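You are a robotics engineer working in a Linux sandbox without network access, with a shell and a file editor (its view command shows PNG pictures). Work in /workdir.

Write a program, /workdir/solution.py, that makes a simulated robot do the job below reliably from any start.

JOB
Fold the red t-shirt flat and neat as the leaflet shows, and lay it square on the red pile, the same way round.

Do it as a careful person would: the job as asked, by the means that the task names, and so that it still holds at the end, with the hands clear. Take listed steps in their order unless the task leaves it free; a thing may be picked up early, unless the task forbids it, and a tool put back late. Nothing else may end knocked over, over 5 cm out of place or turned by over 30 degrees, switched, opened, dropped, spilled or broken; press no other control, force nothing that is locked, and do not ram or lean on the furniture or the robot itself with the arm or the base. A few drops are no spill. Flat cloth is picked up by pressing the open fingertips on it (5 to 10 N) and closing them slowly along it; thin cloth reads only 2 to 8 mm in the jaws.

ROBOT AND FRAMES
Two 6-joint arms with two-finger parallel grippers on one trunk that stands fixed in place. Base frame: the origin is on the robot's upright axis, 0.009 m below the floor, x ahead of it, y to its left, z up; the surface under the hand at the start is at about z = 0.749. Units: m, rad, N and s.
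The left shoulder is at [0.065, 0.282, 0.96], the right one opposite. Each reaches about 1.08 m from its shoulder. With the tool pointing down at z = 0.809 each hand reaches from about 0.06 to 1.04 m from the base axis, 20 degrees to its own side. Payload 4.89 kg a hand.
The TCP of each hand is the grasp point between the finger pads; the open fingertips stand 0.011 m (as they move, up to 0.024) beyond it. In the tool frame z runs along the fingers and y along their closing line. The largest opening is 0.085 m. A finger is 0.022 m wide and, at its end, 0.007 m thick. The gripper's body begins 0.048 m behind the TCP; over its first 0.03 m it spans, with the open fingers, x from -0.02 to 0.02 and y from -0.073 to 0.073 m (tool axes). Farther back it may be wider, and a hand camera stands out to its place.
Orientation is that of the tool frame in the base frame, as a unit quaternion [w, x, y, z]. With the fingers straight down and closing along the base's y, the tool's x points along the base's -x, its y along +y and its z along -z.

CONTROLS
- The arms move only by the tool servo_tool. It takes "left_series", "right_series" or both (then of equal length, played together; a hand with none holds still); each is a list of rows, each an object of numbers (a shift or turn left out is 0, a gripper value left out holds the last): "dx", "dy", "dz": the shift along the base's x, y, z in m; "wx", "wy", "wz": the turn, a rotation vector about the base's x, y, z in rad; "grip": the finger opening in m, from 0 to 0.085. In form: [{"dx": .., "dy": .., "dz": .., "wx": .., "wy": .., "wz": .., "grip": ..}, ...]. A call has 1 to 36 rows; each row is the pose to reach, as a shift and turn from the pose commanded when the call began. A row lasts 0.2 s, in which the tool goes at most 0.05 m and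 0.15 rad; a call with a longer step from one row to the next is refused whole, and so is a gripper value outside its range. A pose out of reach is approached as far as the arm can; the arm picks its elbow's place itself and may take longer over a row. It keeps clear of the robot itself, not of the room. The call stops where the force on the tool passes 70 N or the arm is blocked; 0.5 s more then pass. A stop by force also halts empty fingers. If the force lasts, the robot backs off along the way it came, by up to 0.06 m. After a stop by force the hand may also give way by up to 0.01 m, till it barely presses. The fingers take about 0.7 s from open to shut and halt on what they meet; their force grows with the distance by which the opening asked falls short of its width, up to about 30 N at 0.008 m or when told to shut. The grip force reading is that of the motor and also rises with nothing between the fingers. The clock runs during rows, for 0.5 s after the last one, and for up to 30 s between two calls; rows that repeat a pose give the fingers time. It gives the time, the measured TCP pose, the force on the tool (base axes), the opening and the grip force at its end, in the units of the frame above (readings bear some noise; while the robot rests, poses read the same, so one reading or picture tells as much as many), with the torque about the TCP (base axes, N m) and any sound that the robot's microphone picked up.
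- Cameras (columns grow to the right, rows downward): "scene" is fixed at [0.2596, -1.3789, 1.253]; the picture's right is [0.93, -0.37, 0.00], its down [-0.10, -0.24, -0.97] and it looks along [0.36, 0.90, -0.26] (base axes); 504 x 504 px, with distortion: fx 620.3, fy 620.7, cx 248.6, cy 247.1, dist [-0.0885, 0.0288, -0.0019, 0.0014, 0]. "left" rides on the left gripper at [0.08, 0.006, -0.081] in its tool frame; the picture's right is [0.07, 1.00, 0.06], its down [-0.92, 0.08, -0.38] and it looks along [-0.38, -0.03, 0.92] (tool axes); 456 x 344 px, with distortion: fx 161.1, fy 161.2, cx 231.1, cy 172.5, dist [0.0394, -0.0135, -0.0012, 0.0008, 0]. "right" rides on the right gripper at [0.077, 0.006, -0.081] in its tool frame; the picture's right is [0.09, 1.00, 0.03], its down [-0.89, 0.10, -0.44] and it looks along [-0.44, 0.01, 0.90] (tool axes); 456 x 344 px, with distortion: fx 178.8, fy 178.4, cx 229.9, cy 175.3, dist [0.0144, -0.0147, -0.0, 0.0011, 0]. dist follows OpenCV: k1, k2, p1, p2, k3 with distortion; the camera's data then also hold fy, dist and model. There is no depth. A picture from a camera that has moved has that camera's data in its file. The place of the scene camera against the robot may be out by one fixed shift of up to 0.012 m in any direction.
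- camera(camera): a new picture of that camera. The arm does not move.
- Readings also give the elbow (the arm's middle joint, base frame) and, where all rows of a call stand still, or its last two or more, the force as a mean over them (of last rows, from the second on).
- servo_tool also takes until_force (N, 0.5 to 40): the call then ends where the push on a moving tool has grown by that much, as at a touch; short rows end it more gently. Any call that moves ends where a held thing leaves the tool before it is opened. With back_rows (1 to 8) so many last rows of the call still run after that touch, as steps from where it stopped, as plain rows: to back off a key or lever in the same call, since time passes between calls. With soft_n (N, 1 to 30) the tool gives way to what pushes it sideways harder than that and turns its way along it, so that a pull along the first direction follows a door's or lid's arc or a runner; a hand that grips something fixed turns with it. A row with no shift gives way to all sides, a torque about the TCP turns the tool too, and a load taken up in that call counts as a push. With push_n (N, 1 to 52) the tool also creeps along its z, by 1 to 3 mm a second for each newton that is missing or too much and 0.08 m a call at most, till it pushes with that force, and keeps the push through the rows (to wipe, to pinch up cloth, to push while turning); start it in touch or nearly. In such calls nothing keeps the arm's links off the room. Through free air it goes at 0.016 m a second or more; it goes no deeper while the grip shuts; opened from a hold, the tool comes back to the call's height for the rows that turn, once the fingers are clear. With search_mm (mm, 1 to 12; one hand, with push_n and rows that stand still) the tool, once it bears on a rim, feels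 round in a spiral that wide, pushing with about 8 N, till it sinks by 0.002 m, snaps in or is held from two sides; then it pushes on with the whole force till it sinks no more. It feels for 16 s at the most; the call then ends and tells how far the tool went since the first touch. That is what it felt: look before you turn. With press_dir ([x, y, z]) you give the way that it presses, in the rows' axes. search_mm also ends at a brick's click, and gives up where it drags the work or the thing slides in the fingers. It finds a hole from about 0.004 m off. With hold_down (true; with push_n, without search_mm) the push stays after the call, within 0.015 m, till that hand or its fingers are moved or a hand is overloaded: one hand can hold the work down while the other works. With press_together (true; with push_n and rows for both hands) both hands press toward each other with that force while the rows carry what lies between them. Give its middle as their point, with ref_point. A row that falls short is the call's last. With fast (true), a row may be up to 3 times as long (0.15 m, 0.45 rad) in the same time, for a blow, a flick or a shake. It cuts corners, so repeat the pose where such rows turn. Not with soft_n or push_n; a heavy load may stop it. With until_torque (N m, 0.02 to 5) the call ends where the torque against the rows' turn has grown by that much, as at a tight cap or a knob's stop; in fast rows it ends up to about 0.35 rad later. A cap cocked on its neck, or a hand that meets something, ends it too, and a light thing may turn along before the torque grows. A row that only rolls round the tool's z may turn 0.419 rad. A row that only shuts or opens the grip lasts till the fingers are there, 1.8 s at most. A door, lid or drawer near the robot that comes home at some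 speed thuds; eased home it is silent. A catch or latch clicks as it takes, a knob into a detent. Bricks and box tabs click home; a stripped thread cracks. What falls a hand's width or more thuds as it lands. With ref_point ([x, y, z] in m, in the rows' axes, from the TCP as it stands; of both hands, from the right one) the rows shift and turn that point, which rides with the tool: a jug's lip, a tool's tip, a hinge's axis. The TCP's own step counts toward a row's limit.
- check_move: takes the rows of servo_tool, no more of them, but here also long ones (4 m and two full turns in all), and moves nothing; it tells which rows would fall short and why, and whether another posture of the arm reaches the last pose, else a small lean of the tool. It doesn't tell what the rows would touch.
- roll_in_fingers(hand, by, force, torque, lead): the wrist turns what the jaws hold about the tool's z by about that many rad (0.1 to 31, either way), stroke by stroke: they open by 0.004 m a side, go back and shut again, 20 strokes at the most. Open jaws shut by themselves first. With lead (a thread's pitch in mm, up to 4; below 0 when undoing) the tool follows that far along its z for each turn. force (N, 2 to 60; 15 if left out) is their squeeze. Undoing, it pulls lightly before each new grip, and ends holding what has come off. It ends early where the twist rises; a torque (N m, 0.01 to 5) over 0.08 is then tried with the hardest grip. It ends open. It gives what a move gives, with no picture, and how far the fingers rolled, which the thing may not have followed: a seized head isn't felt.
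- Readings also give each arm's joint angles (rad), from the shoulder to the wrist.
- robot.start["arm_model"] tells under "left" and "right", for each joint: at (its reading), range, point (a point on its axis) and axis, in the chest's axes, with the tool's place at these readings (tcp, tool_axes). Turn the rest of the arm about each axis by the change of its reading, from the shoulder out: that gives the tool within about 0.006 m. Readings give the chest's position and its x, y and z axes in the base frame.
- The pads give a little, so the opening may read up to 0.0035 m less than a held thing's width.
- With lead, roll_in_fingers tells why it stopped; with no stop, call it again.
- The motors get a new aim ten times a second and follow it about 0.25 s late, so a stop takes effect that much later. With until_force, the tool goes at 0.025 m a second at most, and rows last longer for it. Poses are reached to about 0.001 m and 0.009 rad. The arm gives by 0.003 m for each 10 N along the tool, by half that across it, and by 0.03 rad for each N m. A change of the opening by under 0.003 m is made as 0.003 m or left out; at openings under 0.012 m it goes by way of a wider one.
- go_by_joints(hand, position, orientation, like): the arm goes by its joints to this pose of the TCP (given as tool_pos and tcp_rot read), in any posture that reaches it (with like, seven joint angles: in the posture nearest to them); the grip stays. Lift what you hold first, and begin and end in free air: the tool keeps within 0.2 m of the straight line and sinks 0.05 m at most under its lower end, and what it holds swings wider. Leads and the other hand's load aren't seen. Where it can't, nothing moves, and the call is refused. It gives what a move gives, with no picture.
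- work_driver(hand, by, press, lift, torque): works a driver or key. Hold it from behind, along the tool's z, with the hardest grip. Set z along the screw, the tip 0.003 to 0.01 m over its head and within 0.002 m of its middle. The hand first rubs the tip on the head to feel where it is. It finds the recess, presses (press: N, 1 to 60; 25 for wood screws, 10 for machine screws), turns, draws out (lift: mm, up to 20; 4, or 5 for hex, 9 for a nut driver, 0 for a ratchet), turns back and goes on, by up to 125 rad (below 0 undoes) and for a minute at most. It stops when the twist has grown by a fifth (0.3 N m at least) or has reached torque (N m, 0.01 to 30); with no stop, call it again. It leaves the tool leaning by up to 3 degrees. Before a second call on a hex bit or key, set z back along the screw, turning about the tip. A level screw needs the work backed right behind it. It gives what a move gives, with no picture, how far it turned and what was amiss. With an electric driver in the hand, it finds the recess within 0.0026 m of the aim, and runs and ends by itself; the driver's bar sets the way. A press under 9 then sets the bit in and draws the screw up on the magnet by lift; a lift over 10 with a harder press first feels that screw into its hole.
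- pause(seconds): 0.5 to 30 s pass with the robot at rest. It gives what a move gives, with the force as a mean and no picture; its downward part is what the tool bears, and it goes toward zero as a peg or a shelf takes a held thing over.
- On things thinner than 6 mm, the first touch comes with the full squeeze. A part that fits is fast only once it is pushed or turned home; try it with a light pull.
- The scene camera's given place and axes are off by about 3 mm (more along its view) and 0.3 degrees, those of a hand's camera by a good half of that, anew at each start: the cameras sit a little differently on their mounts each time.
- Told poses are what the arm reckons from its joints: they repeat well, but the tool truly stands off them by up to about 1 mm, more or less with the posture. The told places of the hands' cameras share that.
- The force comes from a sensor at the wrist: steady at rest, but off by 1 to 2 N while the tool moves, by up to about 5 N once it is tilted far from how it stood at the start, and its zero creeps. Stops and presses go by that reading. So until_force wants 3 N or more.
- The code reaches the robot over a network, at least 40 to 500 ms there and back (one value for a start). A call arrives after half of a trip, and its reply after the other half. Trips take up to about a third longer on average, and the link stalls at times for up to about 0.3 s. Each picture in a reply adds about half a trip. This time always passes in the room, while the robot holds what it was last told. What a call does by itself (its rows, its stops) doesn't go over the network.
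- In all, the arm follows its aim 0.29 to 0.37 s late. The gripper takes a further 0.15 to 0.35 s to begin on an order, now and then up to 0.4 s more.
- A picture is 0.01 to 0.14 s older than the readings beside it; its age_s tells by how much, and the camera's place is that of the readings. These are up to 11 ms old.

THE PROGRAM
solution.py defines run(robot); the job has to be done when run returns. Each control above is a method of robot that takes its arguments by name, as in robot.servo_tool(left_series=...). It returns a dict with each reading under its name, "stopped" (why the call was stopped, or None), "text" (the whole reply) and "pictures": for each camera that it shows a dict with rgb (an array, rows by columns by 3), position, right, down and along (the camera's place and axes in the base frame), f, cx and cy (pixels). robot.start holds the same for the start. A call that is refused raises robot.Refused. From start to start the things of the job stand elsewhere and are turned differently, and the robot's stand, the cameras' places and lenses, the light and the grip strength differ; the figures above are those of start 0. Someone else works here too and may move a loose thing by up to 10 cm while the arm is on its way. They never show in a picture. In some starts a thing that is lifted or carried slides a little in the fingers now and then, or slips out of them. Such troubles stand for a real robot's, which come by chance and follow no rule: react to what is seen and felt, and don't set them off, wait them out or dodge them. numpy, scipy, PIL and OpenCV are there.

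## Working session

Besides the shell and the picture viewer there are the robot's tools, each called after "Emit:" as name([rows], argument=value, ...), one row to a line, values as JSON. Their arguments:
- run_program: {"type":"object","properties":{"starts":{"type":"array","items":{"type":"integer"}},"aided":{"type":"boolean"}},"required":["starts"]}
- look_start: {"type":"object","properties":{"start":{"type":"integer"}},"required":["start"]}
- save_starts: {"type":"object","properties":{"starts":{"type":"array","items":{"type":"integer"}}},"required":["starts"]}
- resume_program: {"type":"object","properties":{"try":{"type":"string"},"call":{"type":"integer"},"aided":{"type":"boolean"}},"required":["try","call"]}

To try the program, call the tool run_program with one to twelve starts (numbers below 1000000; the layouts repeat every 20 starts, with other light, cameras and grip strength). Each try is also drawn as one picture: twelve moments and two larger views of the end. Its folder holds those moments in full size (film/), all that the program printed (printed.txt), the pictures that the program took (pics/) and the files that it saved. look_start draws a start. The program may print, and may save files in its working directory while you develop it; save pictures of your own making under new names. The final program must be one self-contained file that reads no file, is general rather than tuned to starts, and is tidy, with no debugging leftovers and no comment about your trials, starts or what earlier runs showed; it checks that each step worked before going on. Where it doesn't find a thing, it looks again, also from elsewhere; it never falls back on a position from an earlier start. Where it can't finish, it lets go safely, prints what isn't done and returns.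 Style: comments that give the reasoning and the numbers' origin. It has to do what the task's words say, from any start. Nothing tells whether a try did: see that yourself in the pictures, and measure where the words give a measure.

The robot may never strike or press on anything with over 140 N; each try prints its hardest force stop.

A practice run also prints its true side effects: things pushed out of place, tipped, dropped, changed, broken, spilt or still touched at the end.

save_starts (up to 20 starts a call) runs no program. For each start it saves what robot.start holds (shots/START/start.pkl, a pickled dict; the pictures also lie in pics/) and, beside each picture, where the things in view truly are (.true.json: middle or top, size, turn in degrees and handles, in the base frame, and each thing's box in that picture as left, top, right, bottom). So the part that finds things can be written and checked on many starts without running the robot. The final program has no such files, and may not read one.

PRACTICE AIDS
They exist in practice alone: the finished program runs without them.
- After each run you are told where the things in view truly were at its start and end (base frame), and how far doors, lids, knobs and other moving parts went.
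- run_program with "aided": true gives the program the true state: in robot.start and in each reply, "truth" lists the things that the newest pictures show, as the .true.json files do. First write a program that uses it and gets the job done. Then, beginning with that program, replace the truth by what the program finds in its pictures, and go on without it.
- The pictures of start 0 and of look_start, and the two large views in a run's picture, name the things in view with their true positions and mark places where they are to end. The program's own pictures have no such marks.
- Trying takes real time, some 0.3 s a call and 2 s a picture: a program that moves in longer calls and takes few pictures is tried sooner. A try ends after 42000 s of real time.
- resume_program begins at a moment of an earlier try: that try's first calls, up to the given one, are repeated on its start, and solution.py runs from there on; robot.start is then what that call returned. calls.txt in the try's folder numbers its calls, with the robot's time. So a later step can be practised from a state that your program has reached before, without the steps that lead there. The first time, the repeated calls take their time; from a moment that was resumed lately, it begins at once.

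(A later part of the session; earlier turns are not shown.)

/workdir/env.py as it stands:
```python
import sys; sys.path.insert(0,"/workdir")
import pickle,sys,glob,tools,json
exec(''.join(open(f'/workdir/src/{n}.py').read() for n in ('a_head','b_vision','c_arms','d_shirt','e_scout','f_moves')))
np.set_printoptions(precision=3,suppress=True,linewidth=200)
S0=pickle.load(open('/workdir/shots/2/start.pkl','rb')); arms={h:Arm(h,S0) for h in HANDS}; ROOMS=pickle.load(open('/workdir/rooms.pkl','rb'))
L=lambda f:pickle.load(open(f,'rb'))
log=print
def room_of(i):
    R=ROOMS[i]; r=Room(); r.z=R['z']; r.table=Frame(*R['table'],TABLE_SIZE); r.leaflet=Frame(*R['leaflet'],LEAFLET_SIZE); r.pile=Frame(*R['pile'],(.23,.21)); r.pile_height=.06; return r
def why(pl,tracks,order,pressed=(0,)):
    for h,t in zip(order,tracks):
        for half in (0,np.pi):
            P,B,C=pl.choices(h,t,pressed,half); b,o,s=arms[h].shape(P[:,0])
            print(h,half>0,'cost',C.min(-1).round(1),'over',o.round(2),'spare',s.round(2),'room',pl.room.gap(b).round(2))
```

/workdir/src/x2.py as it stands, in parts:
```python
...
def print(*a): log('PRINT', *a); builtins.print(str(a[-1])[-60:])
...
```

```bash
cd /workdir && sed -n 330,620p src/g_job.py; cat cfg.py; cat src/dev.py src/x2.py src/x6.py
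```

```text
                 hem_tracks, lift_tracks]
        # A step that is out of reach costs a slide, which suits the shirt less while it lies open.
        most = SLIDE_COST * np.array([4, 4, 1, 1])
        costs = np.minimum(np.transpose([self.rough_costs(frames, step) for step in steps]), most)
        # The rough costs ignore the other arm, so the promising places are planned in full.
        least = np.inf
        for k in np.argsort(rough + narrow + costs.sum(1)):
            if rough[k] + narrow[k] + costs[k].sum() < least + 1.5:
                costs[k] = np.minimum([self.planner.plan(step(frames[k], z))[0] for step in steps], most)
                least = min(least, rough[k] + narrow[k] + costs[k].sum())
        return list(zip(rough, narrow + costs.sum(1), frames))

    def lay_by_hem(self, sight, hem):
        """Take the hem's corners, let the shirt hang and lay it face down."""
        z = self.room.z
        lying = Frame(hem.mean(0), angle_of(hem[1] - hem[0]) + np.pi / 2)
        up, left = lying.axes
        spots = np.array([within_edges(sight, corner + BITE * (up - side * left), side * left, -up)
                          for corner, side in zip(hem, (1, -1))])
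        way = -1 if sight.shows_front(lying) else 1

        def tracks(frame, inward, moved=UNMOVED):
            return joined(take_tracks(moved, z, spots, inward @ lying.axes)[::way],
                          lay_tracks(frame, z, closing=inward * [way, 1]), 2)

        handy = [angle for angle in self.headings(15) if way * up @ heading(angle) > -0.3]
        # A corner that is taken from its side can be reached further off, but lies less smooth afterwards.
        options = [(rough, further + extra + 1 - way * up @ frame.axes[0], (frame, inward))
                   for rough, further, frame in self.folding_places(handy)
                   for extra, inward in ((0, FROM_HEM), (2, FROM_SIDES))]
        _, plan, option = self.best_plan(options, lambda option: tracks(*option))
        if plan:
            self.hem_lays += 1
            self.lift(sight, plan, 2, option[0], 'hem')
            self.hands.follow({hand: track[5:] for hand, track in plan.items()})
            return self.fingers.let_go(plan)
        frame = self.best_plan(self.folding_places(self.headings(15)), lambda frame: lay_tracks(frame, z), pressed=())[2]
        if not frame:
            raise GiveUp('too little of the table is within reach to spread the shirt')
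        if not self.fetch(sight, lambda moved, z: tracks(frame, FROM_SIDES, moved)[:, :5]):
            self.shake_out(sight)

    # Folding

    def slide_for(self, sight, state, *steps):
        """Slide the shirt, folded as far as `state` says, toward where one of these steps can be done."""
        for step in steps:
            frame = self.bring_within_reach(sight, self.frame, folded_outline(*state), step)
            if frame:
                self.frame = frame
                return
        raise GiveUp('the shirt cannot be brought within reach for the next step')

    def fold(self, sight, plan, layers):
        self.fingers.pinch(sight, plan, layers)
        try:
            self.hands.follow({hand: track[1:] for hand, track in plan.items()}, 0.035)
            self.fingers.check_hold(plan)
        except Setback:
            # Taking back what is still held leaves the shirt as it lay.
            self.hands.follow({hand: track[1::-1] for hand, track in plan.items()}, 0.035)
            raise
        self.fingers.let_go(plan)

    def fold_side(self, sight, done):
        sides = [side for side in (1, -1) if side not in done]
        plan = self.best_plan([(0, 0, side) for side in sides], lambda side: side_tracks(
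            self.frame, self.room.z, side, sight, 7, bool(done)), turns=ASKEW)[1]
        if plan:
            self.fold(sight, plan, 2)
        else:
            self.slide_for(sight, (done, False), *(functools.partial(side_tracks, side=side) for side in sides))

    def fold_hem(self, sight):
        cost, plan = self.planner.plan(hem_tracks(self.frame, self.room.z, sight, 7))
        if cost < IMPOSSIBLE and self.room.table.outside(self.frame.world((TOP, 0))) < 0.03:
            self.fold(sight, plan, 4)
        else:
            self.slide_for(sight, ((1, -1), False), hem_tracks)

    # Laying it on the pile

    def transfer_tracks(self, frame, z, sight=None):
        lifts = lift_tracks(frame, z, sight)
        span = np.linalg.norm((lifts[0][-1] - lifts[1][-1])[:2])
        return joined(lifts, pile_tracks(self.room.pile, z + self.room.pile_height, span))

    def put_on_pile(self, sight):
        """True once the shirt is on the pile; False if it had to be slid first."""
        hands, room = self.hands, self.room
        self.scout.measure_pile()
        drawing, stand = self.pile_stand()
        with room.imagine(pile=stand):
            if (self.planner.plan(self.transfer_tracks(self.frame, room.z, sight))[0] > IMPOSSIBLE
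                    or stand.outside(sight.rim).min() < 0.005):
                self.slide_for(sight, ((1, -1), True), self.transfer_tracks)
                return False
        if drawing:
            self.pile_home = self.pile_home or room.pile
            self.fingers.slide(None, drawing, room.pile_height, 10)
            room.pile = stand
            self.scout.measure_pile()
        plan = self.plan(self.transfer_tracks(self.frame, room.z, sight))
        self.fingers.pinch(sight, plan, 4, CREASE_OPENING)
        if min(map(hands.width, plan)) < WHOLE_CREASE:
            raise Setback('a hand has missed some layers of the crease')
        hands.follow({hand: track[1:3] for hand, track in plan.items()})
        self.fingers.check_hold(plan)
        hands.follow({hand: track[3:] for hand, track in plan.items()}, [ROW_SHIFT] * 4 + [0.035] * 3 + [0.02])
        self.fingers.let_go(plan)
        return True

    def pile_stand(self):
        """Where both hands reach over the pile, and the plan that draws it there or None if it can stay."""
        room, pile = self.room, self.room.pile
        top = room.z + room.pile_height
        staying = self.planner.plan(pile_tracks(pile, top), pressed=())[0]
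        if staying < SLIDE_COST:
            return None, pile
        goals = [Frame(pile.centre + shift, pile.angle, pile.size)
                 for shift in lattice(*[np.arange(-0.44, 0.45, 0.02)] * 2).reshape(-1, 2)]
        goals = [goal for goal in goals if room.table.outside(goal.corners()).max() < -0.02
                 and room.leaflet.outside(resample(goal.corners())[::10]).min() > 0.03]
        costs = self.rough_costs(goals, lambda goal, z: pile_tracks(goal, top), pressed=())
        effort = np.array([2 + 20 * np.linalg.norm(goal.centre - pile.centre) for goal in goals])
        options = [(self.planner.plan(pile_tracks(goals[k], top), pressed=())[0] + effort[k], goals[k])
                   for k in np.argsort(costs + effort)[:60]]
        options = [(0, cost + 300 * self.left_over(goal), goal) for cost, goal in options if cost < IMPOSSIBLE]
        cost, plan, goal = self.best_plan(options, lambda goal: [slide_track(on_the_way(pile, goal, (0, 0.5, 1)), top)],
                                          pressed=range(3), turns=(0, 0.7, -0.7))
        if min(cost, staying) >= IMPOSSIBLE:
            raise GiveUp('the pile is out of reach for two hands')
        return (plan, goal) if cost < staying else (None, pile)

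    def next_push(self, pile, home):
        """The plan that pushes the pile toward its home, square to one side, and where it then stands; or None."""
        room = self.room
        missing = pile.local(home.centre)
        for axis in np.argsort(-np.abs(missing)):
            way, by = np.sign(missing[axis]) * pile.axes[axis], min(abs(missing[axis]), 0.15)
            if by < 0.016:
                break
            goal = Frame(pile.centre + by * way, pile.angle, pile.size)
            # The fingers slant, which keeps the gripper off the shirt on top. They pass just
            # above the table, so they may set out from beyond its rim.
            side = pile.centre - home.size[axis] / 2 * way
            track = [pose_at(side + along * way, room.z + height, left_of(way), LET_GO_LEAN * way)
                     for along, height in ((-0.045, HOVER), (-0.045, 0.003), (by, 0.003))]
            with room.imagine(pile=goal, table=Frame(room.table.centre, room.table.angle, room.table.size + 0.2)):
                cost, plan = self.planner.plan([track], pressed=(1, 2))
            if cost < IMPOSSIBLE:
                return plan, goal
        return None

    def left_over(self, stand):
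        """How far from its present place the pile would end, if it were pushed back from a stand."""
        with self.room.imagine(pile_height=self.room.pile_height + FOLDED_HEIGHT):
            while push := self.next_push(stand, self.room.pile):
                stand = push[1]
        return np.linalg.norm(stand.centre - self.room.pile.centre)

    def push_pile_back(self):
        """Push the pile home by its lowest shirt."""
        hands, room = self.hands, self.room
        for _ in range(8):
            push = self.next_push(room.pile, self.pile_home)
            if not push:
                break
            plan, goal = push
            hands.go({hand: track[0] for hand, track in plan.items()}, WIDE_OPEN, plan)
            hands.follow({hand: track[1:] for hand, track in plan.items()}, [0.03, 0.012])
            hands.follow({hand: hands.arms[hand].drawn_in(withdrawn(hands.pose[hand])) for hand in plan})
            room.pile = goal
            self.scout.measure_pile()
        if np.linalg.norm(room.pile.centre - self.pile_home.centre) > 0.04:
            raise GiveUp('the pile could not be pushed back to its place')

    def lies_neatly(self):
        """Whether the shirt on the pile shows its print in the middle and upright, and nothing juts out."""
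        bare = self.room.pile
        try:
            pile, pizza = self.scout.sight_pile()
        except Setback:
            return False
        shift = np.abs(bare.local(pizza.mean(0)) - bare.local(self.scout.pile_print.mean(0))).max()
        jut = bare.outside(pile.corners()).max()
        print(f'On the pile: the print is {shift * 1000:.0f} mm off, a corner juts out by {jut * 1000:.0f} mm.')
        return shift < 0.03 and jut < 0.04 and abs(wrap(pile.angle - bare.angle)) < np.radians(12)

    def take_off_pile(self):
        room = self.room
        plan = self.plan([[pose_at(room.pile.centre, room.z + room.pile_height + up, room.pile.axes[1]) for up in (0, 0.3)]],
                         turns=(0, 0.8, -0.8))
        self.fingers.pinch(None, plan, room.pile_height / LAYER, CREASE_OPENING)
        room.pile_height -= FOLDED_HEIGHT
        self.hands.follow({hand: track[1:] for hand, track in plan.items()})
        self.trail(*plan)

    # The whole job

    def recognise(self, sight):
        """Which sides are folded in and whether the hem is up, or None if the shirt is not in order.

        A well laid shirt fits within 22 mm, and a twisted one not within 50.
        """
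        best = (0.035, None, self.frame)
        for state in (((), False), ((1,), False), ((-1,), False), ((1, -1), False), ((1, -1), True)):
            outline = folded_outline(*state)
            if self.laid_by == 'hem' and abs(sight.area / cv2.contourArea(outline.astype(np.float32)) - 1) < 0.25:
                frame, misfit = sight.fit(outline, self.frame, self.room.table)
                log('fit', state, round(misfit, 3), frame.centre, round(np.degrees(frame.angle), 1))
                if misfit < best[0]:
                    best = (misfit, state, frame)
        misfit, state, self.frame = best
        return None if state and not state[0] and misfit > 0.026 and self.hem_lays < 2 else state

    def step(self):
        """Look at the shirt and do what it needs next. True once it is on the pile."""
        sight = self.scout.sight_shirt()
        state = self.recognise(sight)
        if not state or not state[1] and sight.shows_front(Frame(self.frame.world((-TOP, 0)), self.frame.angle)):
            # What two lays by the hem have not straightened is twisted, and a third would not help.
            hem = sight.hem() if self.hem_lays < 2 + bool(state) else None
            if hem is None:
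                self.shake_out(sight)
            else:
                self.lay_by_hem(sight, hem)
        elif len(state[0]) < 2:
            self.fold_side(sight, state[0])
        elif not state[1]:
            self.fold_hem(sight)
        elif self.put_on_pile(sight):
            self.room.pile_height += FOLDED_HEIGHT
            if self.lies_neatly():
                return True
            self.take_off_pile()
        return False

    def put_down(self):
        """Lay whatever is still held on the free part of the table and let go of it."""
        hands, room = self.hands, self.room
        high = [hand for hand in self.fingers.holding()
                if hands.pose[hand][2] > room.z + 0.06 or room.free(hands.pose[hand]) < 0]
        keeper = max(high, key=hands.width, default=None)
        self.fingers.let_go([hand for hand in HANDS if hand != keeper])
        if keeper:
            self.trail(keeper)

    def fold_and_stack(self):
        setbacks, upset = 0, False
        for _ in range(MOST_STEPS):
            try:
                if upset:
                    self.put_down()
                    upset = False
                if self.scout.pile_print is None:
                    self.scout.survey()
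                if self.step():
                    return
            except Setback as setback:
                setbacks, upset = setbacks + 1, True
                if setbacks > MOST_SETBACKS:
                    raise
                print('Trying again:', setback)
        raise GiveUp('the shirt did not come out folded')

    def rest(self):
        self.hands.go({hand: self.hands.home(hand) for hand in HANDS}, WIDE_OPEN)


def attempt(what, action):
    try:
        action()
    except (GiveUp, Setback) as why:
        print(f'Not done: {what} ({why}).')
        return False
    return True


def run(robot):
    job = Job(robot)
    if attempt('folding the shirt and laying it on the pile', job.fold_and_stack):
        print('The shirt lies folded on the pile.')
    else:
        attempt('laying down what was held', job.put_down)
    if job.pile_home:
        attempt('putting the pile back', job.push_pile_back)
    attempt('taking the hands away', job.rest)
SRC='runs/028_start28'; PICS=(117,119,121); FRAME=(0.71,0.063,276); PILE=(0.736,-0.37,17.9)
def probe(job,tag):
    h=job.hands; r=h.robot.camera(camera='scene'); T=h.robot.truth; a,b=h.pose['left'],h.pose['right']
    F=Frame((a+b)[:2]/2,angle_of((a-b)[:2])-np.pi/2); P=np.array(T['own_corners']+[T['neck']])
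    builtins.print(tag,str(np.rint(np.c_[F.local(P),P[:,2]-a[2]]*1000).astype(int).tolist()).replace(' ',''))
    p=r['pictures']['scene']; u,v,_=project(p,(a+b)[:3]/2-[0,0,.1]); cv2.imwrite(f'probe_{h.robot.n:03d}_{tag}.png',cv2.resize(cv2.getRectSubPix(p['rgb'],(170,190),(float(u),float(v))),None,fx=2,fy=2,interpolation=cv2.INTER_CUBIC)[...,::-1])
def report(job):
    room=job.room; room.pile_height+=FOLDED_HEIGHT; q=job.scout.silhouette(); mm=lambda v:str(np.rint(np.array(v)*1000).astype(int).tolist()).replace(' ','')
    al=(-.09,-.045,0,.045,.07,.09); T=job.hands.robot.truth
    builtins.print('L',mm([q[np.abs(q[:,0]-a)<.004,1].max() for a in al]),'R',mm([-q[np.abs(q[:,0]-a)<.004,1].min() for a in al]),'len',mm([q[:,0].min(),q[:,0].max()]),'own',mm(room.pile.local(np.array(T['own_corners']+[T['neck']]))),'top',mm(T['top_z']-room.z-room.pile_height+FOLDED_HEIGHT))
    job.hands.robot.camera(camera='scene'); mvs(job,room.pile.centre,room.z+room.pile_height-FOLDED_HEIGHT,'end')
def experiment(job, sight):
    hands=job.hands; room=job.room; job.recognise(sight)
    tr=job.transfer_tracks(job.frame,room.z,sight); plan=job.plan(tr)
    inw=tr[::-1,:,:2]-tr[:,:,:2]; inw/=np.linalg.norm(inw,axis=-1,keepdims=True)
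    toe=dot(np.array(list(plan.values()))[...,4:],inw)
    rel=np.radians(V['rel']); base=np.maximum(toe[:,0],(toe-rel)[:,6:8].max(1)-np.radians(V.get('slack',5)))
    tr[...,4:]+=(base[:,None]+rel)[...,None]*inw; tr[...,:2]+=np.array(V.get('inward',[0]*11))[:,None]*.001*inw
    plan=job.plan(tr); builtins.print(V,np.degrees(dot(np.array(list(plan.values()))[...,4:],inw)).round().astype(int).tolist())
    if 'DRY' in os.environ: return
    job.scout.still_there=lambda *a:True
    job.fingers.pinch(sight, plan, 4, CREASE_OPENING)
    hands.follow({h:t[1:3] for h,t in plan.items()}); probe(job,'hang')
    hands.follow({h:t[3:] for h,t in plan.items()}, [ROW_SHIFT] * 4 + [0.035] * 3 + [0.02])
    job.fingers.let_go(plan); report(job)

# ---------------- development only
import os, time, pickle, builtins
_LOG = open('log.txt', 'w')
def log(*a):
    with np.printoptions(precision=3, suppress=True, linewidth=200):
        builtins.print(*a, file=_LOG, flush=True)
try: START = int(os.getcwd().split('start')[-1].split('_')[0])
except ValueError: START = 0
class Spy:
    def __init__(s, robot):
        s.r = robot; s.start = robot.start; s.Refused = robot.Refused; s.n = 0; s.t0 = time.time(); s.truth = None; s.all = []; s.t = 0
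    def camera(s, camera):
        r = s.r.camera(camera=camera); s.n += 1
        s.all = r.get('truth', [])
        for t in s.all:
            if t['name'] == 'red t-shirt' and t != s.truth:
                new = s.truth is None or t['own_corners'] != s.truth['own_corners']
                s.truth = t
                if new: log(f'#{s.n}   truth', t['own_corners'], t['neck'], t['top_z'], t['lies_open'])
        return r
    def servo_tool(s, **k):
        import sys
        f = sys._getframe(1); names = []
        while f and len(names) < 2:
            if f.f_code.co_name not in ('play', 'follow'): names.append(f.f_code.co_name)
            f = f.f_back
        r = s.r.servo_tool(**k); s.n += 1
        if names[0] != 'go' or r['stopped']:
            log(f"#{s.n} [{time.time()-s.t0:.0f} t={r['time']} +{r['time']-s.t:.1f}] {names[0]}", *[f"{h[0]}:{np.round(r[h+'_tool_pos'],3).tolist()} F{r[h+'_ft_force']} w{r[h+'_width']} g{r[h+'_finger_force']}".replace(', ', ' ') for h in HANDS if h+'_series' in k], (r['stopped'] or '')[11:75])
        s.t = r['time']
        return r
    def __getattr__(s, name):
        s.n += 1
        return getattr(s.r, name)
_pic = Hands.picture
def _picture(self, hand):
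    p = _pic(self, hand)
    os.makedirs('pk', exist_ok=True); pickle.dump(p, open(f'pk/{self.robot.n:03d}_{hand}.pkl', 'wb'))
    return p
Hands.picture = _picture
def mvs(job, centre, z, name, hand='right'):
    h = job.hands; pics = []
    for d in ((0, 0), (0.1, 0.02), (0.02, 0.11), (-0.11, 0.03), (-0.02, -0.11)):
        pics.append(h.look(centre - [0.03, 0], z - job.room.z + 0.26, centre + d, [hand]))
    pickle.dump((pics, centre, z, h.robot.all), open(name + '.mvs', 'wb'))

VARIANT = {}
def _trace(cls, name):
    f = getattr(cls, name)
    def g(self, *a, **k):
        log(f'>> {name} cpu={time.process_time():.0f}')
        return f(self, *a, **k)
    setattr(cls, name, g)
for _n in ('shake_out','hang_from_one_hand','fetch','lay_by_hem','bring_within_reach','fold_side','fold_hem','put_on_pile','put_down','trail','take_off_pile','push_pile_back'): _trace(Job,_n)
_sight = Scout.sight_shirt
def _s(self):
    r = self.hands.robot
    s = _sight(self)
    pickle.dump((self.room.z, s.rim, s.pizza, r.truth), open(f'pk/{r.n:03d}.sight', 'wb')); log('sight', r.n, s.centre, round(s.area, 4))
    self.count = getattr(self, 'count', 0) + 1
    if time.time() - r.t0 > LIMIT or self.count > 22: raise GiveUp('time')
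    return s
Scout.sight_shirt = _s
_let = Fingers.let_go
def _l(self, holders):
    for h in self.holding(): self.hands.robot.camera(camera=h)
    _let(self, holders)
Fingers.let_go = _l
def print(*a): log('PRINT', *a); builtins.print(str(a[-1])[-60:])
LIMIT = 4200
_pd = Job.put_down
def _p(self):
    self.fails = getattr(self, 'fails', 0) + 1
    for h in HANDS: self.hands.robot.camera(camera=h)
    if self.fails == 5: raise GiveUp('fails')
    _pd(self)
Job.put_down = _p
_mp = Scout.measure_pile
def _m(self):
    _mp(self); r = self.room; f = lambda F: (F.centre, F.angle)
    log('pile', self.hands.robot.n, r.pile.centre, round(np.degrees(r.pile.angle), 1), r.pile.size, round(r.pile_height, 4), [(t['centre'], t['yaw'] + 90) for t in self.hands.robot.all if t['name'].startswith('folded')])
    if not os.path.exists('room.pkl'): pickle.dump(dict(z=r.z, table=f(r.table), leaflet=f(r.leaflet), pile=f(r.pile), pile_height=r.pile_height, heap=(self.shirt_at, 0)), open('room.pkl', 'wb'))
Scout.measure_pile = _m
_rest = Job.rest
def _r(job):
    if job.room.pile_height > 0.075:
        job.hands.robot.camera(camera='scene')
        mvs(job, job.room.pile.centre, job.room.z + job.room.pile_height - FOLDED_HEIGHT, 'end')
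    _rest(job)
Job.rest = _r
_run = run
def run(robot): _run(Spy(robot))

import glob
_q = open('/workdir/queue.txt').read().split('\n')
V = eval('dict(' + _q[0] + ')')
if 'DRY' not in os.environ: open('/workdir/queue.txt', 'w').write('\n'.join(_q[1:]))
exec(open('/workdir/cfg.py').read())
def load_job(robot):
    job = Job(Spy(robot)); R = pickle.load(open(f'/workdir/{SRC}/room.pkl', 'rb')); r = job.room
    r.z = R['z']; r.table = Frame(*R['table'], TABLE_SIZE); r.leaflet = Frame(*R['leaflet'], LEAFLET_SIZE); r.pile = Frame(PILE[:2], np.radians(PILE[2]), (.228, .208)); r.pile_height = R['pile_height']
    job.scout.shirt_at = np.array(FRAME[:2]); job.frame = Frame(FRAME[:2], np.radians(FRAME[2])); job.laid_by = 'hem'
    sight = job.scout.shirt_in([pickle.load(open(glob.glob(f'/workdir/{SRC}/pk/{n:03d}_*.pkl')[0], 'rb')) for n in PICS])[0]
    return job, sight
def run(robot):
    robot.start['pictures'] = {h: robot.camera(camera=h)['pictures'][h] for h in HANDS}
    job, sight = load_job(robot); log('VARIANT', V)
    try: experiment(job, sight)
    except (Setback, GiveUp) as e:
        log('SETBACK', e); print('SETBACK', e)
        for c in ('scene', *HANDS): job.hands.robot.camera(camera=c)
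```

```bash
cd /workdir && grep -n -A14 "push_pile_back cpu" runs/028_start207/log.txt | cut -c1-220; cat mock.py | head -120; cat mockall.sh lg.sh off.py
```

```text
204:>> push_pile_back cpu=104
205-#252 [2457 t=640.6 +5.2] push_pile_back r:[0.663 -0.347 0.775] F[5.4 7.9 12.1] w0.0863 g4.1 
206-#253 [2459 t=641.8 +1.2] push_pile_back r:[0.674 -0.322 0.824] F[1.6 2.4 0.2] w0.0847 g0.0 row 3 (right hand): the held thing left the tool; the commanded 
207-PRINT Not done: putting the pile back (stopped in row 3 (right hand): the held thing left the tool; the commanded pose is now the measured one).
208-#254   truth [[0.727, -0.46, 0.813], [0.602, -0.602, 0.751], [0.625, -0.511, 0.827], [0.656, -0.476, 0.822]] [0.709, -0.516, 0.812] 0.848 0.3
"""kinematic stand-in for the robot: python3 mock.py ROOM [START]"""
import sys,os,pickle,time
i=int(sys.argv[1]); st=sys.argv[2] if len(sys.argv)>2 else str(i)
R=pickle.load(open('/workdir/rooms.pkl','rb'))[i]; S0=pickle.load(open('/workdir/shots/2/start.pkl','rb'))
d=f'/workdir/mk/m_start{st}'; os.system(f'rm -rf {d}'); os.makedirs(d); os.chdir(d)
exec(compile(open('/workdir/solution.py').read(),'/workdir/solution.py','exec'))
SEEN=set()
def pf(p,R,y):
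    q=pose_from(p,R); q[3]=y+wrap(q[3]-y); return q
def warn(*a):
    f=sys._getframe(2); n=[]
    while f: n.append(f.f_code.co_name); f=f.f_back
    k=(a[0],*[x for x in n if x not in('servo_tool','play','follow','g')][:3])
    if k not in SEEN: SEEN.add(k); builtins.print(*a,*k[1:])
class Mock:
    class Refused(Exception): pass
    def __init__(s):
        s.start=S0; s.p={h:np.array(S0[h+'_tool_pos']) for h in HANDS}; s.R={h:Rotation.from_quat(np.roll(S0[h+'_tcp_rot'],-1)).as_matrix() for h in HANDS}
        s.w={h:.085 for h in HANDS}; s.f={h:0 for h in HANDS}; s.t=0; s.awake=0; s.hold={}; s.arms={h:Arm(h,S0) for h in HANDS}; s.yaw={h:0 for h in HANDS}
        g=lattice(np.arange(-.3,.3,.003),np.arange(-.3,.3,.003)).reshape(-1,2); poly=OUTLINE[::4].astype('f4')
        s.M=g[[cv2.pointPolygonTest(poly,tuple(q),False)>0 for q in g]]
        v=TOP-s.M[:,0]; s.pr=(v>.103)&(np.abs(s.M[:,1])<(0.2-v)*.44)|(np.abs(v-.235)<.014)&(np.abs(s.M[:,1])<.063); s.up=np.ones(len(s.M),bool); s.lay=np.zeros(len(s.M))
        s.X=Frame(R['heap'][0],R['heap'][1]-np.pi/2).world(s.M*[.3,.42]); s.heap=True; s.up[:]=False
        s.table=Frame(*R['table'],TABLE_SIZE); s.pile=Frame(*R['pile'],(.228,.205)); s.z=R['z']
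    def tip(s,h): return s.p[h]+.024*s.R[h][:,2]
    def floor(s,h):
        t=s.tip(h); Rm=np.abs(s.R[h][2]); b=s.z+.06*(s.pile.outside(t)<-.02); on=np.linalg.norm(s.X-t[:2],axis=1).min()<.02
        return b+max(.006*on-Rm[1]*s.w[h]/2,Rm[1]*(s.w[h]/2+.007))+.011*Rm[0]-tip_rise(s.w[h])
    def reply(s,stopped=None):
        r={'time':round(s.t,1),'stopped':stopped,'text':''}
        for h in HANDS: r.update({h+'_tool_pos':s.p[h].round(4).tolist(),h+'_tcp_rot':np.roll(Rotation.from_matrix(s.R[h]).as_quat(),1).tolist(),h+'_ft_force':[0,0,s.f[h]],h+'_torque':[0,0,0],h+'_width':.0065 if h in s.hold else round(s.w[h],4),h+'_finger_force':20})
        return r
    def servo_tool(s,left_series=None,right_series=None,fast=False,until_force=None,push_n=None,**k):
        ser={h:x for h,x in (('left',left_series),('right',right_series)) if x}; p0=dict(s.p); R0=dict(s.R); n=len(next(iter(ser.values()))); assert n<=36
        t0={h:s.tip(h) for h in ser}; stop=None; T=s.t
        for j in range(n):
            s.t+=.2
            for h,rows in ser.items():
                r=rows[j]; p=p0[h]+[r.get(c,0) for c in('dx','dy','dz')]; Rm=Rotation.from_rotvec([r.get(c,0) for c in('wx','wy','wz')]).as_matrix()@R0[h]
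                m=3 if fast else 1
                if np.linalg.norm(p-s.p[h])>.05*m+.01*bool(push_n) or Rotation.from_matrix(Rm@s.R[h].T).magnitude()>.15*m: raise s.Refused(f'row {j} too long {np.linalg.norm(p-s.p[h])} {Rotation.from_matrix(Rm@s.R[h].T).magnitude()}')
                s.p[h],s.R[h]=p,Rm; s.w[h]=r.get('grip',s.w[h]); assert 0<=s.w[h]<=.085
                if s.tip(h)[2]<s.z+.02 and -.02<s.pile.outside(s.tip(h))<.015:
                    l=s.pile.local(s.tip(h)); ax=np.abs(l).argmax(); mv=-np.sign(l[ax])*s.pile.axes[ax]*(.015-s.pile.outside(s.tip(h))); s.pile.centre+=mv; s.X+=mv
                pen=s.floor(h)-s.tip(h)[2]; s.f[h]=0
                if push_n and s.w[h]>.06 and np.linalg.norm((s.tip(h)-t0[h])[:2])>.005: pen=0
                if push_n or pen>0:
                    s.f[h]=7; s.p[h]=p+[0,0,pen]
                    if until_force: stop='as much as was asked'
                    elif pen>.004 and not push_n: warn('  !! pressed',h,round(pen,3))
            P={h:pf(s.p[h],s.R[h],s.yaw[h]) for h in HANDS}; s.yaw={h:P[h][3] for h in HANDS}; sh={h:s.arms[h].shape(P[h]) for h in HANDS}
            for h in ser:
                if sh[h][1]>.008 or sh[h][2]<-.04: warn('  !! reach',h,j,P[h].round(2),sh[h][1].round(3),sh[h][2].round(3))
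            if gap_between(sh['left'][0],sh['right'][0])<-.01: warn('  !! arms',j,gap_between(sh['left'][0],sh['right'][0]).round(3))
            for h in ser:
                dist=np.linalg.norm(s.X-s.tip(h)[:2],axis=1)
                if s.w[h]<.002 and h not in s.hold and s.f[h] and dist.min()<.01: s.hold[h]=None; s.top=0; s.trail=[]
                if h in s.hold and push_n: s.hold[h]=(s.tip(h)[:2],P[h][3])
            if s.hold:
                mid=np.mean([s.tip(h) for h in s.hold],0); s.top=max(s.top,mid[2]-s.z); s.trail.append(mid)
                if until_force and len(s.hold)==2 and np.linalg.norm(s.tip('left')-s.tip('right'))>.46: stop='as much as was asked'
                if all(s.w[h]>.01 for h in s.hold): s.release()
            if stop: break
        s.t+=.7
        if push_n and all(s.w[h]>.06 for h in ser):
            a=np.mean([t0[h] for h in ser],0)[:2]; b=np.mean([s.tip(h) for h in ser],0)[:2]; h=list(ser)[0]
            if s.pile.outside(a)<0: s.pile.centre+=b-a
            else: s.X=Frame(b,wrap(s.yaw[h]-pf(p0[h],R0[h],0)[3])).world(s.X-a)
        if s.hold or push_n or (not until_force and min(min(s.tip(h)[2],t0[h][2]) for h in ser)<s.z+.04): s.awake+=s.t-T
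        return s.reply(stop)
    def release(s):
        A=np.array([v[0] for v in s.hold.values()]); B=np.array([s.tip(h)[:2] for h in s.hold]); tr=np.array(s.trail); a,b=A.mean(0),B.mean(0)
        if s.top>.3:
            back=unit(tr[np.flatnonzero(tr[:,2]>s.z+.2)[-1],:2]-b)
            if s.pile.outside(b)<0:
                u=unit(s.X.mean(0)-a); s.X=Frame(b,angle_of(back)).world(Frame(a,angle_of(u)).local(s.X)*[1,-1]); s.up=~s.up; s.lay=-s.lay
            elif s.heap:
                l=unit(s.tip('left')[:2]-s.tip('right')[:2]); v=TOP-.16-s.M[:,0]; s.X=b+np.abs(v)[:,None]*back+s.M[:,1:]*l*.95
                s.up=(v<0)^(left_of(back)@l<0); s.lay=s.up*1.; s.heap=False
            else:
                l0=unit(A[0]-A[1]); u=left_of(l0); u*=np.sign((s.X.mean(0)-a)@u); l1=unit(B[0]-B[1]); k=np.linalg.norm(s.X-A[0],axis=1).argmin()
                s.up[:]=s.up[k]^((left_of(u)@l0)*(left_of(back)@l1)<0); s.lay[:]=0
                s.X=b+(s.M[:,:1]+TOP-.025)*back+s.M[:,1:]*np.sign(s.M[k,1])*l1
        elif s.top<.035: s.X=s.X+b-a
        else:
            u=unit(b-a); e=(s.X-(a+b)/2)@u; m=e<0; s.X[m]-=2*e[m,None]*u; s.up[m]=~s.up[m]; s.lay[m]=2*s.lay.max()+1-s.lay[m]
        s.hold={}
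    def camera(s,camera):
        s.t+=.3
        h=camera if camera in HANDS else 'left'; p=dict(S0['pictures'][h]); R0=Rotation.from_quat(np.roll(S0[h+'_tcp_rot'],-1)).as_matrix(); D=s.R[h]@R0.T
        p['position']=s.p[h]+D@(np.array(p['position'])-S0[h+'_tool_pos']); p['dist']=[0]*5; p['fy']=p['f']
        for k in('right','down','along'): p[k]=D@p[k]
        u,v=np.meshgrid(np.arange(456),np.arange(344)); ray=((u-p['cx'])/p['f'])[...,None]*p['right']+((v-p['cy'])/p['f'])[...,None]*p['down']+p['along']
        hit=lambda z:(p['position']+ray*((z-p['position'][2])/np.minimum(ray[...,2:],-1e-3)))[...,:2]
        im=np.full((344,456,3),130,'u1'); q=hit(s.z+.055); im[s.pile.outside(q)<0]=(170,50,50); l=s.pile.local(q); vv=.114-l[...,0]; im[(vv>.103)&(np.abs(l[...,1])<(.2-vv)*.44)]=(230,200,80)
        tex=np.zeros((600,600),'u1'); o=np.argsort(s.lay,kind='stable'); c=np.rint((s.X[o]+[0,1.2])/.004).astype(int); tex[c[:,1],c[:,0]]=1+((s.pr&s.up)*(1+(TOP-s.M[:,0]>.21)))[o]
        q=((hit(s.z+(.07 if s.pile.outside(s.X.mean(0))<0 else .004))+[0,1.2])/.004).astype('f4'); t=cv2.remap(cv2.medianBlur(tex,3),q,None,cv2.INTER_NEAREST); im[t==1]=(170,50,50); im[t==2]=(230,200,80); im[t==3]=(230,225,225)
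        p['rgb']=im; return dict(s.reply(),pictures={camera:p})
def survey(self):
    r=self.room; r.z=R['z']; r.table=Frame(*R['table'],TABLE_SIZE); r.leaflet=Frame(*R['leaflet'],LEAFLET_SIZE); r.pile=Frame(*R['pile'],(.23,.21)); r.pile_height=.06; self.shirt_at=np.array(R['heap'][0]); self.measure_pile()
Scout.survey=survey
REC=[]
_play=Hands.play
def play(self,rows,grip=None,**o):
    r=_play(self,rows,grip,**o); REC.append((sys._getframe(1).f_code.co_name+'/'+sys._getframe(2).f_code.co_name,{h:(np.array([self.pose[h]]) if 'until_force' in o else v) for h,v in rows.items()},self.width('right'))); return r
Hands.play=play
m=Mock(); t0=time.time(); print=log
run(m); builtins.print('room',i,'sim',round(m.t),'awake',round(m.awake),'cpu',round(time.time()-t0),'on pile',m.pile.local(m.X).min(0).round(3),m.pile.local(m.X).max(0).round(3))
pickle.dump(REC,open('rec.pkl','wb'))
export OMP_NUM_THREADS=1 OPENBLAS_NUM_THREADS=1; cd /workdir
echo "$@" | xargs -n1 -P2 sh -c 'timeout 500 python3 mock.py $0 > mk/$0.out 2>&1'
for i in "$@"; do tail -3 mk/$i.out | cut -c1-200; echo '   ' $(grep '>>' mk/m_start$i/log.txt | cut -d' ' -f2 | cut -c1-9) $(grep -m1 'fit ((), F' mk/m_start$i/log.txt|cut -c16-); grep -h 'Trying\|Not done' mk/m_start$i/log.txt | sort | uniq -c | head -3|cut -c1-150; done
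#!/bin/bash
# compact log: lg.sh run start
grep -v '^still\| press \| feel \|truth' runs/$1_start$2/log.txt | sed -E 's/ F\[[^]]*\]//g; s/ g[0-9.]+//g; s/ t=[0-9.]+//' | cut -c1-${3:-170}
"""offline Job on saved pictures"""
import os,sys,pickle,glob
sys.path.insert(0,'/workdir'); import tools
exec(''.join(open(f'/workdir/src/{n}.py').read() for n in ('a_head','b_vision','c_arms','d_shirt','e_scout','f_moves','g_job')))
np.set_printoptions(precision=3,suppress=True,linewidth=200); log=print
L=lambda f:pickle.load(open(f,'rb'))
class R0: start=L('/workdir/shots/2/start.pkl'); Refused=KeyError
def job_of(run,st):
    job=Job(R0); d=f'/workdir/runs/{run}_start{st}'; r=job.room
    R=L(d+'/room.pkl') if os.path.exists(d+'/room.pkl') else L('/workdir/rooms.pkl')[int(st)]
    r.z=R['z']; r.table=Frame(*R['table'],TABLE_SIZE); r.leaflet=Frame(*R['leaflet'],LEAFLET_SIZE); r.pile=Frame(*R['pile'],(.23,.21)); r.pile_height=R.get('pile_height',.06); job.dir=d
    return job
def sight_of(job,k):
    S=L(f'{job.dir}/pk/{k:03d}.sight'); job.scout.shirt_at=S[1].mean(0); job.truth=S[3]; job.pics=[]
    for n in range(k,0,-2):
        f=glob.glob(f'{job.dir}/pk/{n:03d}_*.pkl')
        if not f or len(job.pics)>=3 and not len(job.scout.shirt_in(job.pics)[1]): break
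        job.pics.append(L(f[0]))
    return job.scout.shirt_in(job.pics)[0]
def all_sights(pattern):
    for f in sorted(glob.glob(pattern)):
        run,st=f.split('/')[1].split('_start'); job=job_of(run,st); k=int(os.path.basename(f)[:3]); yield f'{run}/{st}:{k}',job,sight_of(job,k)
```

```bash
cd /workdir && cp -r src src_bak4 && cat roomview.py t_far.py t_p2.py stands.py | cut -c1-260 && python3 roomview.py 19 18 247 201 0 7 && python3 -c "
import pickle; R=pickle.load(open('rooms.pkl','rb')); print(len(R), sorted(R))"
```

```text
exec(open('/workdir/env.py').read())
def view(i,extra=None):
    r=room_of(i); pl=Planner(arms,r); im=np.full((420,560,3),255,'u1'); px=lambda q:np.stack([270-np.array(q)[...,1]*250,370-np.array(q)[...,0]*250],-1).round().astype('i4')
    g=lattice(np.arange(.1,1.3,.02),np.arange(-1.1,1.1,.02)).reshape(-1,2)
    for h,c,o in (('left',(255,120,120),0),('right',(120,120,255),2)):
        tr=np.array([[pose_at(p,r.z+.005,p-arms[h].base[:2])] for p in g]); ok=np.min([pl.choices(h,tr,(0,),t)[2].min(-1)[:,0] for t in (0,np.pi)],0)<100
        for q in px(g[ok]): cv2.circle(im,tuple(q+o),1,c,-1)
    for F,c in ((r.table,(0,0,0)),(r.leaflet,(0,150,0)),(r.pile,(200,0,0))): cv2.polylines(im,[px(F.corners())],True,c,2)
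    for a in arms.values(): cv2.circle(im,tuple(px(a.base[:2])),8,(0,0,0),-1)
    cv2.circle(im,tuple(px(ROOMS[i]['heap'][0])),25,(200,0,0),2); cv2.putText(im,str(i),(5,20),0,.7,(0,0,0))
    if extra: extra(im,px)
    return im
if __name__=='__main__': tools.save('v/a.png',tools.grid([view(int(i)) for i in sys.argv[1:]],3))
exec(open('/workdir/off.py').read())
LEVEL_LEANS=np.radians([0]+[s*a for a in (8,16,24,32,40,48,56,64) for s in(1,-1)])
OVER=float(sys.argv[1]); TURNS=eval(sys.argv[2])
for i in map(int,sys.argv[3:]):
    job=Job(R0); R=L('rooms.pkl')[i]; r=job.room; r.z=R['z']; r.table=Frame(*R['table'],TABLE_SIZE); r.leaflet=Frame(*R['leaflet'],LEAFLET_SIZE); r.pile=Frame(*R['pile'],(.23,.21)); r.pile_height=.06
    o=np.minimum(OUTLINE,[TOP-OVER-.02,1]); lay=lambda f,z:lay_tracks(f,z,closing=((0,-1),(0,1)))
    print('room',i)
    for a in range(0,360,15):
        fs=job.places(o,[np.radians(a)+r.table.angle]); fs=[f for f in fs if r.pile.outside(f.world(OUTLINE[::12])).min()>.02]
        if not fs: continue
        c=job.rough_costs(fs,lay,pressed=()); ks=[k for k in np.argsort(c) if c[k]<100]; ks=ks[::len(ks)//25+1]
        res=[]
        for k in ks:
            l=job.planner.plan(lay(fs[k],r.z),pressed=())[0]
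            if l<100: res.append((l,*[min(99,job.planner.plan(side_tracks(fs[k],r.z,s),turns=TURNS)[0]) for s in(1,-1)],*fs[k].centre,r.table.outside(fs[k].world(OUTLINE)).max()))
        if res: res=np.array(res); print('  ',a,len(res),res[res[:,:3].sum(1).argmin()].round(2),flush=True)
exec(open('/workdir/off.py').read())
def job_room(i):
    job=Job(R0); R=L('rooms.pkl')[i]; r=job.room; r.z=R['z']; r.table=Frame(*R['table'],TABLE_SIZE); r.leaflet=Frame(*R['leaflet'],LEAFLET_SIZE); r.pile=Frame(*R['pile'],(.226,.206)); r.pile_height=.06; return job
if __name__=='__main__':
  for i in map(int,sys.argv[1:]):
    job=job_room(i); r=job.room
    try: plan,goal=job.pile_stand()
    except GiveUp as e: print(i,e); continue
    if not plan: print(i,'stays'); continue
    print(i,r.pile.centre,round(np.degrees(goal.angle)),'->',goal.centre,job.left_over(goal).round(3))
import json,glob,sys,numpy as np
for s in sys.argv[1:]:
    T={}
    for f in glob.glob(f'/workdir/shots/{s}/pics/*.true.json'):
        d=json.load(open(f)); d=d if isinstance(d,list) else d.get('things',d)
        for t in d:
            if 'shirt' in t['name']: T[t['name']]=t
    print(s,*[f"{k[:6]} {v['centre'][:2]} {v.get('yaw','')}" for k,v in sorted(T.items())])Traceback (most recent call last):
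  File "/workdir/roomview.py", line 13, in <module>
    if __name__=='__main__': tools.save('v/a.png',tools.grid([view(int(i)) for i in sys.argv[1:]],3))
                                                              ~~~~^^^^^^^^
  File "/workdir/roomview.py", line 3, in view
    r=room_of(i); pl=Planner(arms,r); im=np.full((420,560,3),255,'u1'); px=lambda q:np.stack([270-np.array(q)[...,1]*250,370-np.array(q)[...,0]*250],-1).round().astype('i4')
  File "<string>", line 9, in room_of
KeyError: 201
```

View /workdir/v/a.png

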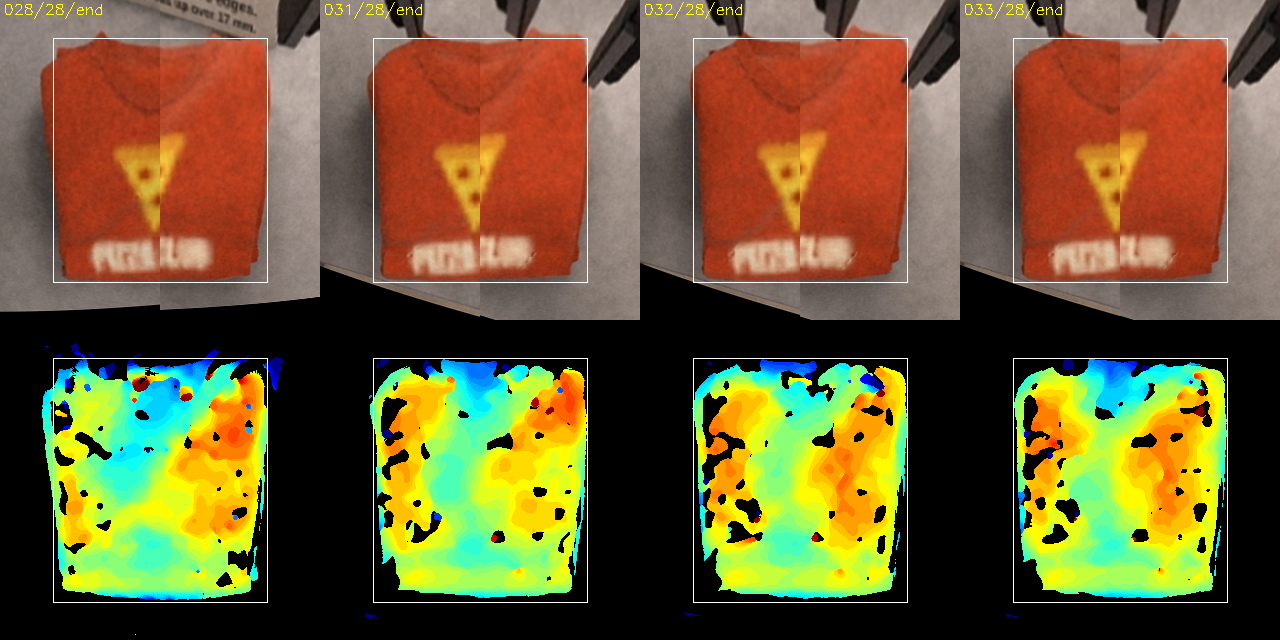

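```bash
cd /workdir && python3 -c "
import pickle; R=pickle.load(open('rooms.pkl','rb')); print(len(R), sorted(R))"; cat mkroom.py env.py | cut -c1-250; ls shots | wc -l; ls shots | sort -n | tr '\n' ' '; python3 roomview.py 19 18 247 227 0 7
```

```text
36 [0, 1, 2, 4, 6, 7, 8, 10, 12, 13, 16, 18, 19, 22, 24, 28, 32, 36, 38, 122, 200, 203, 205, 207, 208, 210, 212, 223, 227, 247, 300, 304, 305, 306, 309, 314]
"""mkroom.py run start z pile_call shirtx shirty calls..."""
exec(open('/workdir/env.py').read())
run,st,z,pc=sys.argv[1:5]; z=float(z); d=f'runs/{run}_start{st}'
P=lambda n:L(glob.glob(f'{d}/pk/{int(n):03d}_*.pkl')[0])
pics=[P(n) for n in (2,3,5,6)]
sc=[f for f in sorted(glob.glob(d+'/pics/*scene.png'))][1]
sh=find_shirts(pics,z); allp=pics+[tools.loadpic(sc)]
t=find_table(allp,z,sh[0]); l=find_leaflet(allp,z,t); sh=find_shirts(pics,z,t); p,pr=find_pile(P(pc),z+.055,sh[1])
R=dict(z=z,table=(t.centre,t.angle),leaflet=(l.centre,l.angle),pile=(p.centre,p.angle),heap=(sh[0],0))
print(R,p.size); ROOMS[int(st)]=R; pickle.dump(ROOMS,open('rooms.pkl','wb'))
import sys; sys.path.insert(0,"/workdir")
import pickle,sys,glob,tools,json
exec(''.join(open(f'/workdir/src/{n}.py').read() for n in ('a_head','b_vision','c_arms','d_shirt','e_scout','f_moves')))
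np.set_printoptions(precision=3,suppress=True,linewidth=200)
S0=pickle.load(open('/workdir/shots/2/start.pkl','rb')); arms={h:Arm(h,S0) for h in HANDS}; ROOMS=pickle.load(open('/workdir/rooms.pkl','rb'))
L=lambda f:pickle.load(open(f,'rb'))
log=print
def room_of(i):
    R=ROOMS[i]; r=Room(); r.z=R['z']; r.table=Frame(*R['table'],TABLE_SIZE); r.leaflet=Frame(*R['leaflet'],LEAFLET_SIZE); r.pile=Frame(*R['pile'],(.23,.21)); r.pile_height=.06; return r
def why(pl,tracks,order,pressed=(0,)):
    for h,t in zip(order,tracks):
        for half in (0,np.pi):
            P,B,C=pl.choices(h,t,pressed,half); b,o,s=arms[h].shape(P[:,0])
            print(h,half>0,'cost',C.min(-1).round(1),'over',o.round(2),'spare',s.round(2),'room',pl.room.gap(b).round(2))
110
0 1 2 3 4 5 6 7 8 9 10 11 12 13 14 15 16 17 18 19 22 27 38 39 42 62 82 102 200 201 202 203 204 205 206 207 208 209 210 211 212 213 214 215 216 217 218 219 220 221 222 223 224 225 226 227 228 229 230 231 232 233 234 235 236 237 238 239 240 241 242 243 244 245 246 247 248 249 250 251 252 253 254 255 256 257 258 259 300 301 302 303 304 305 306 307 308 309 310 311 312 313 314 315 316 317 318 319 1019 500003 
```

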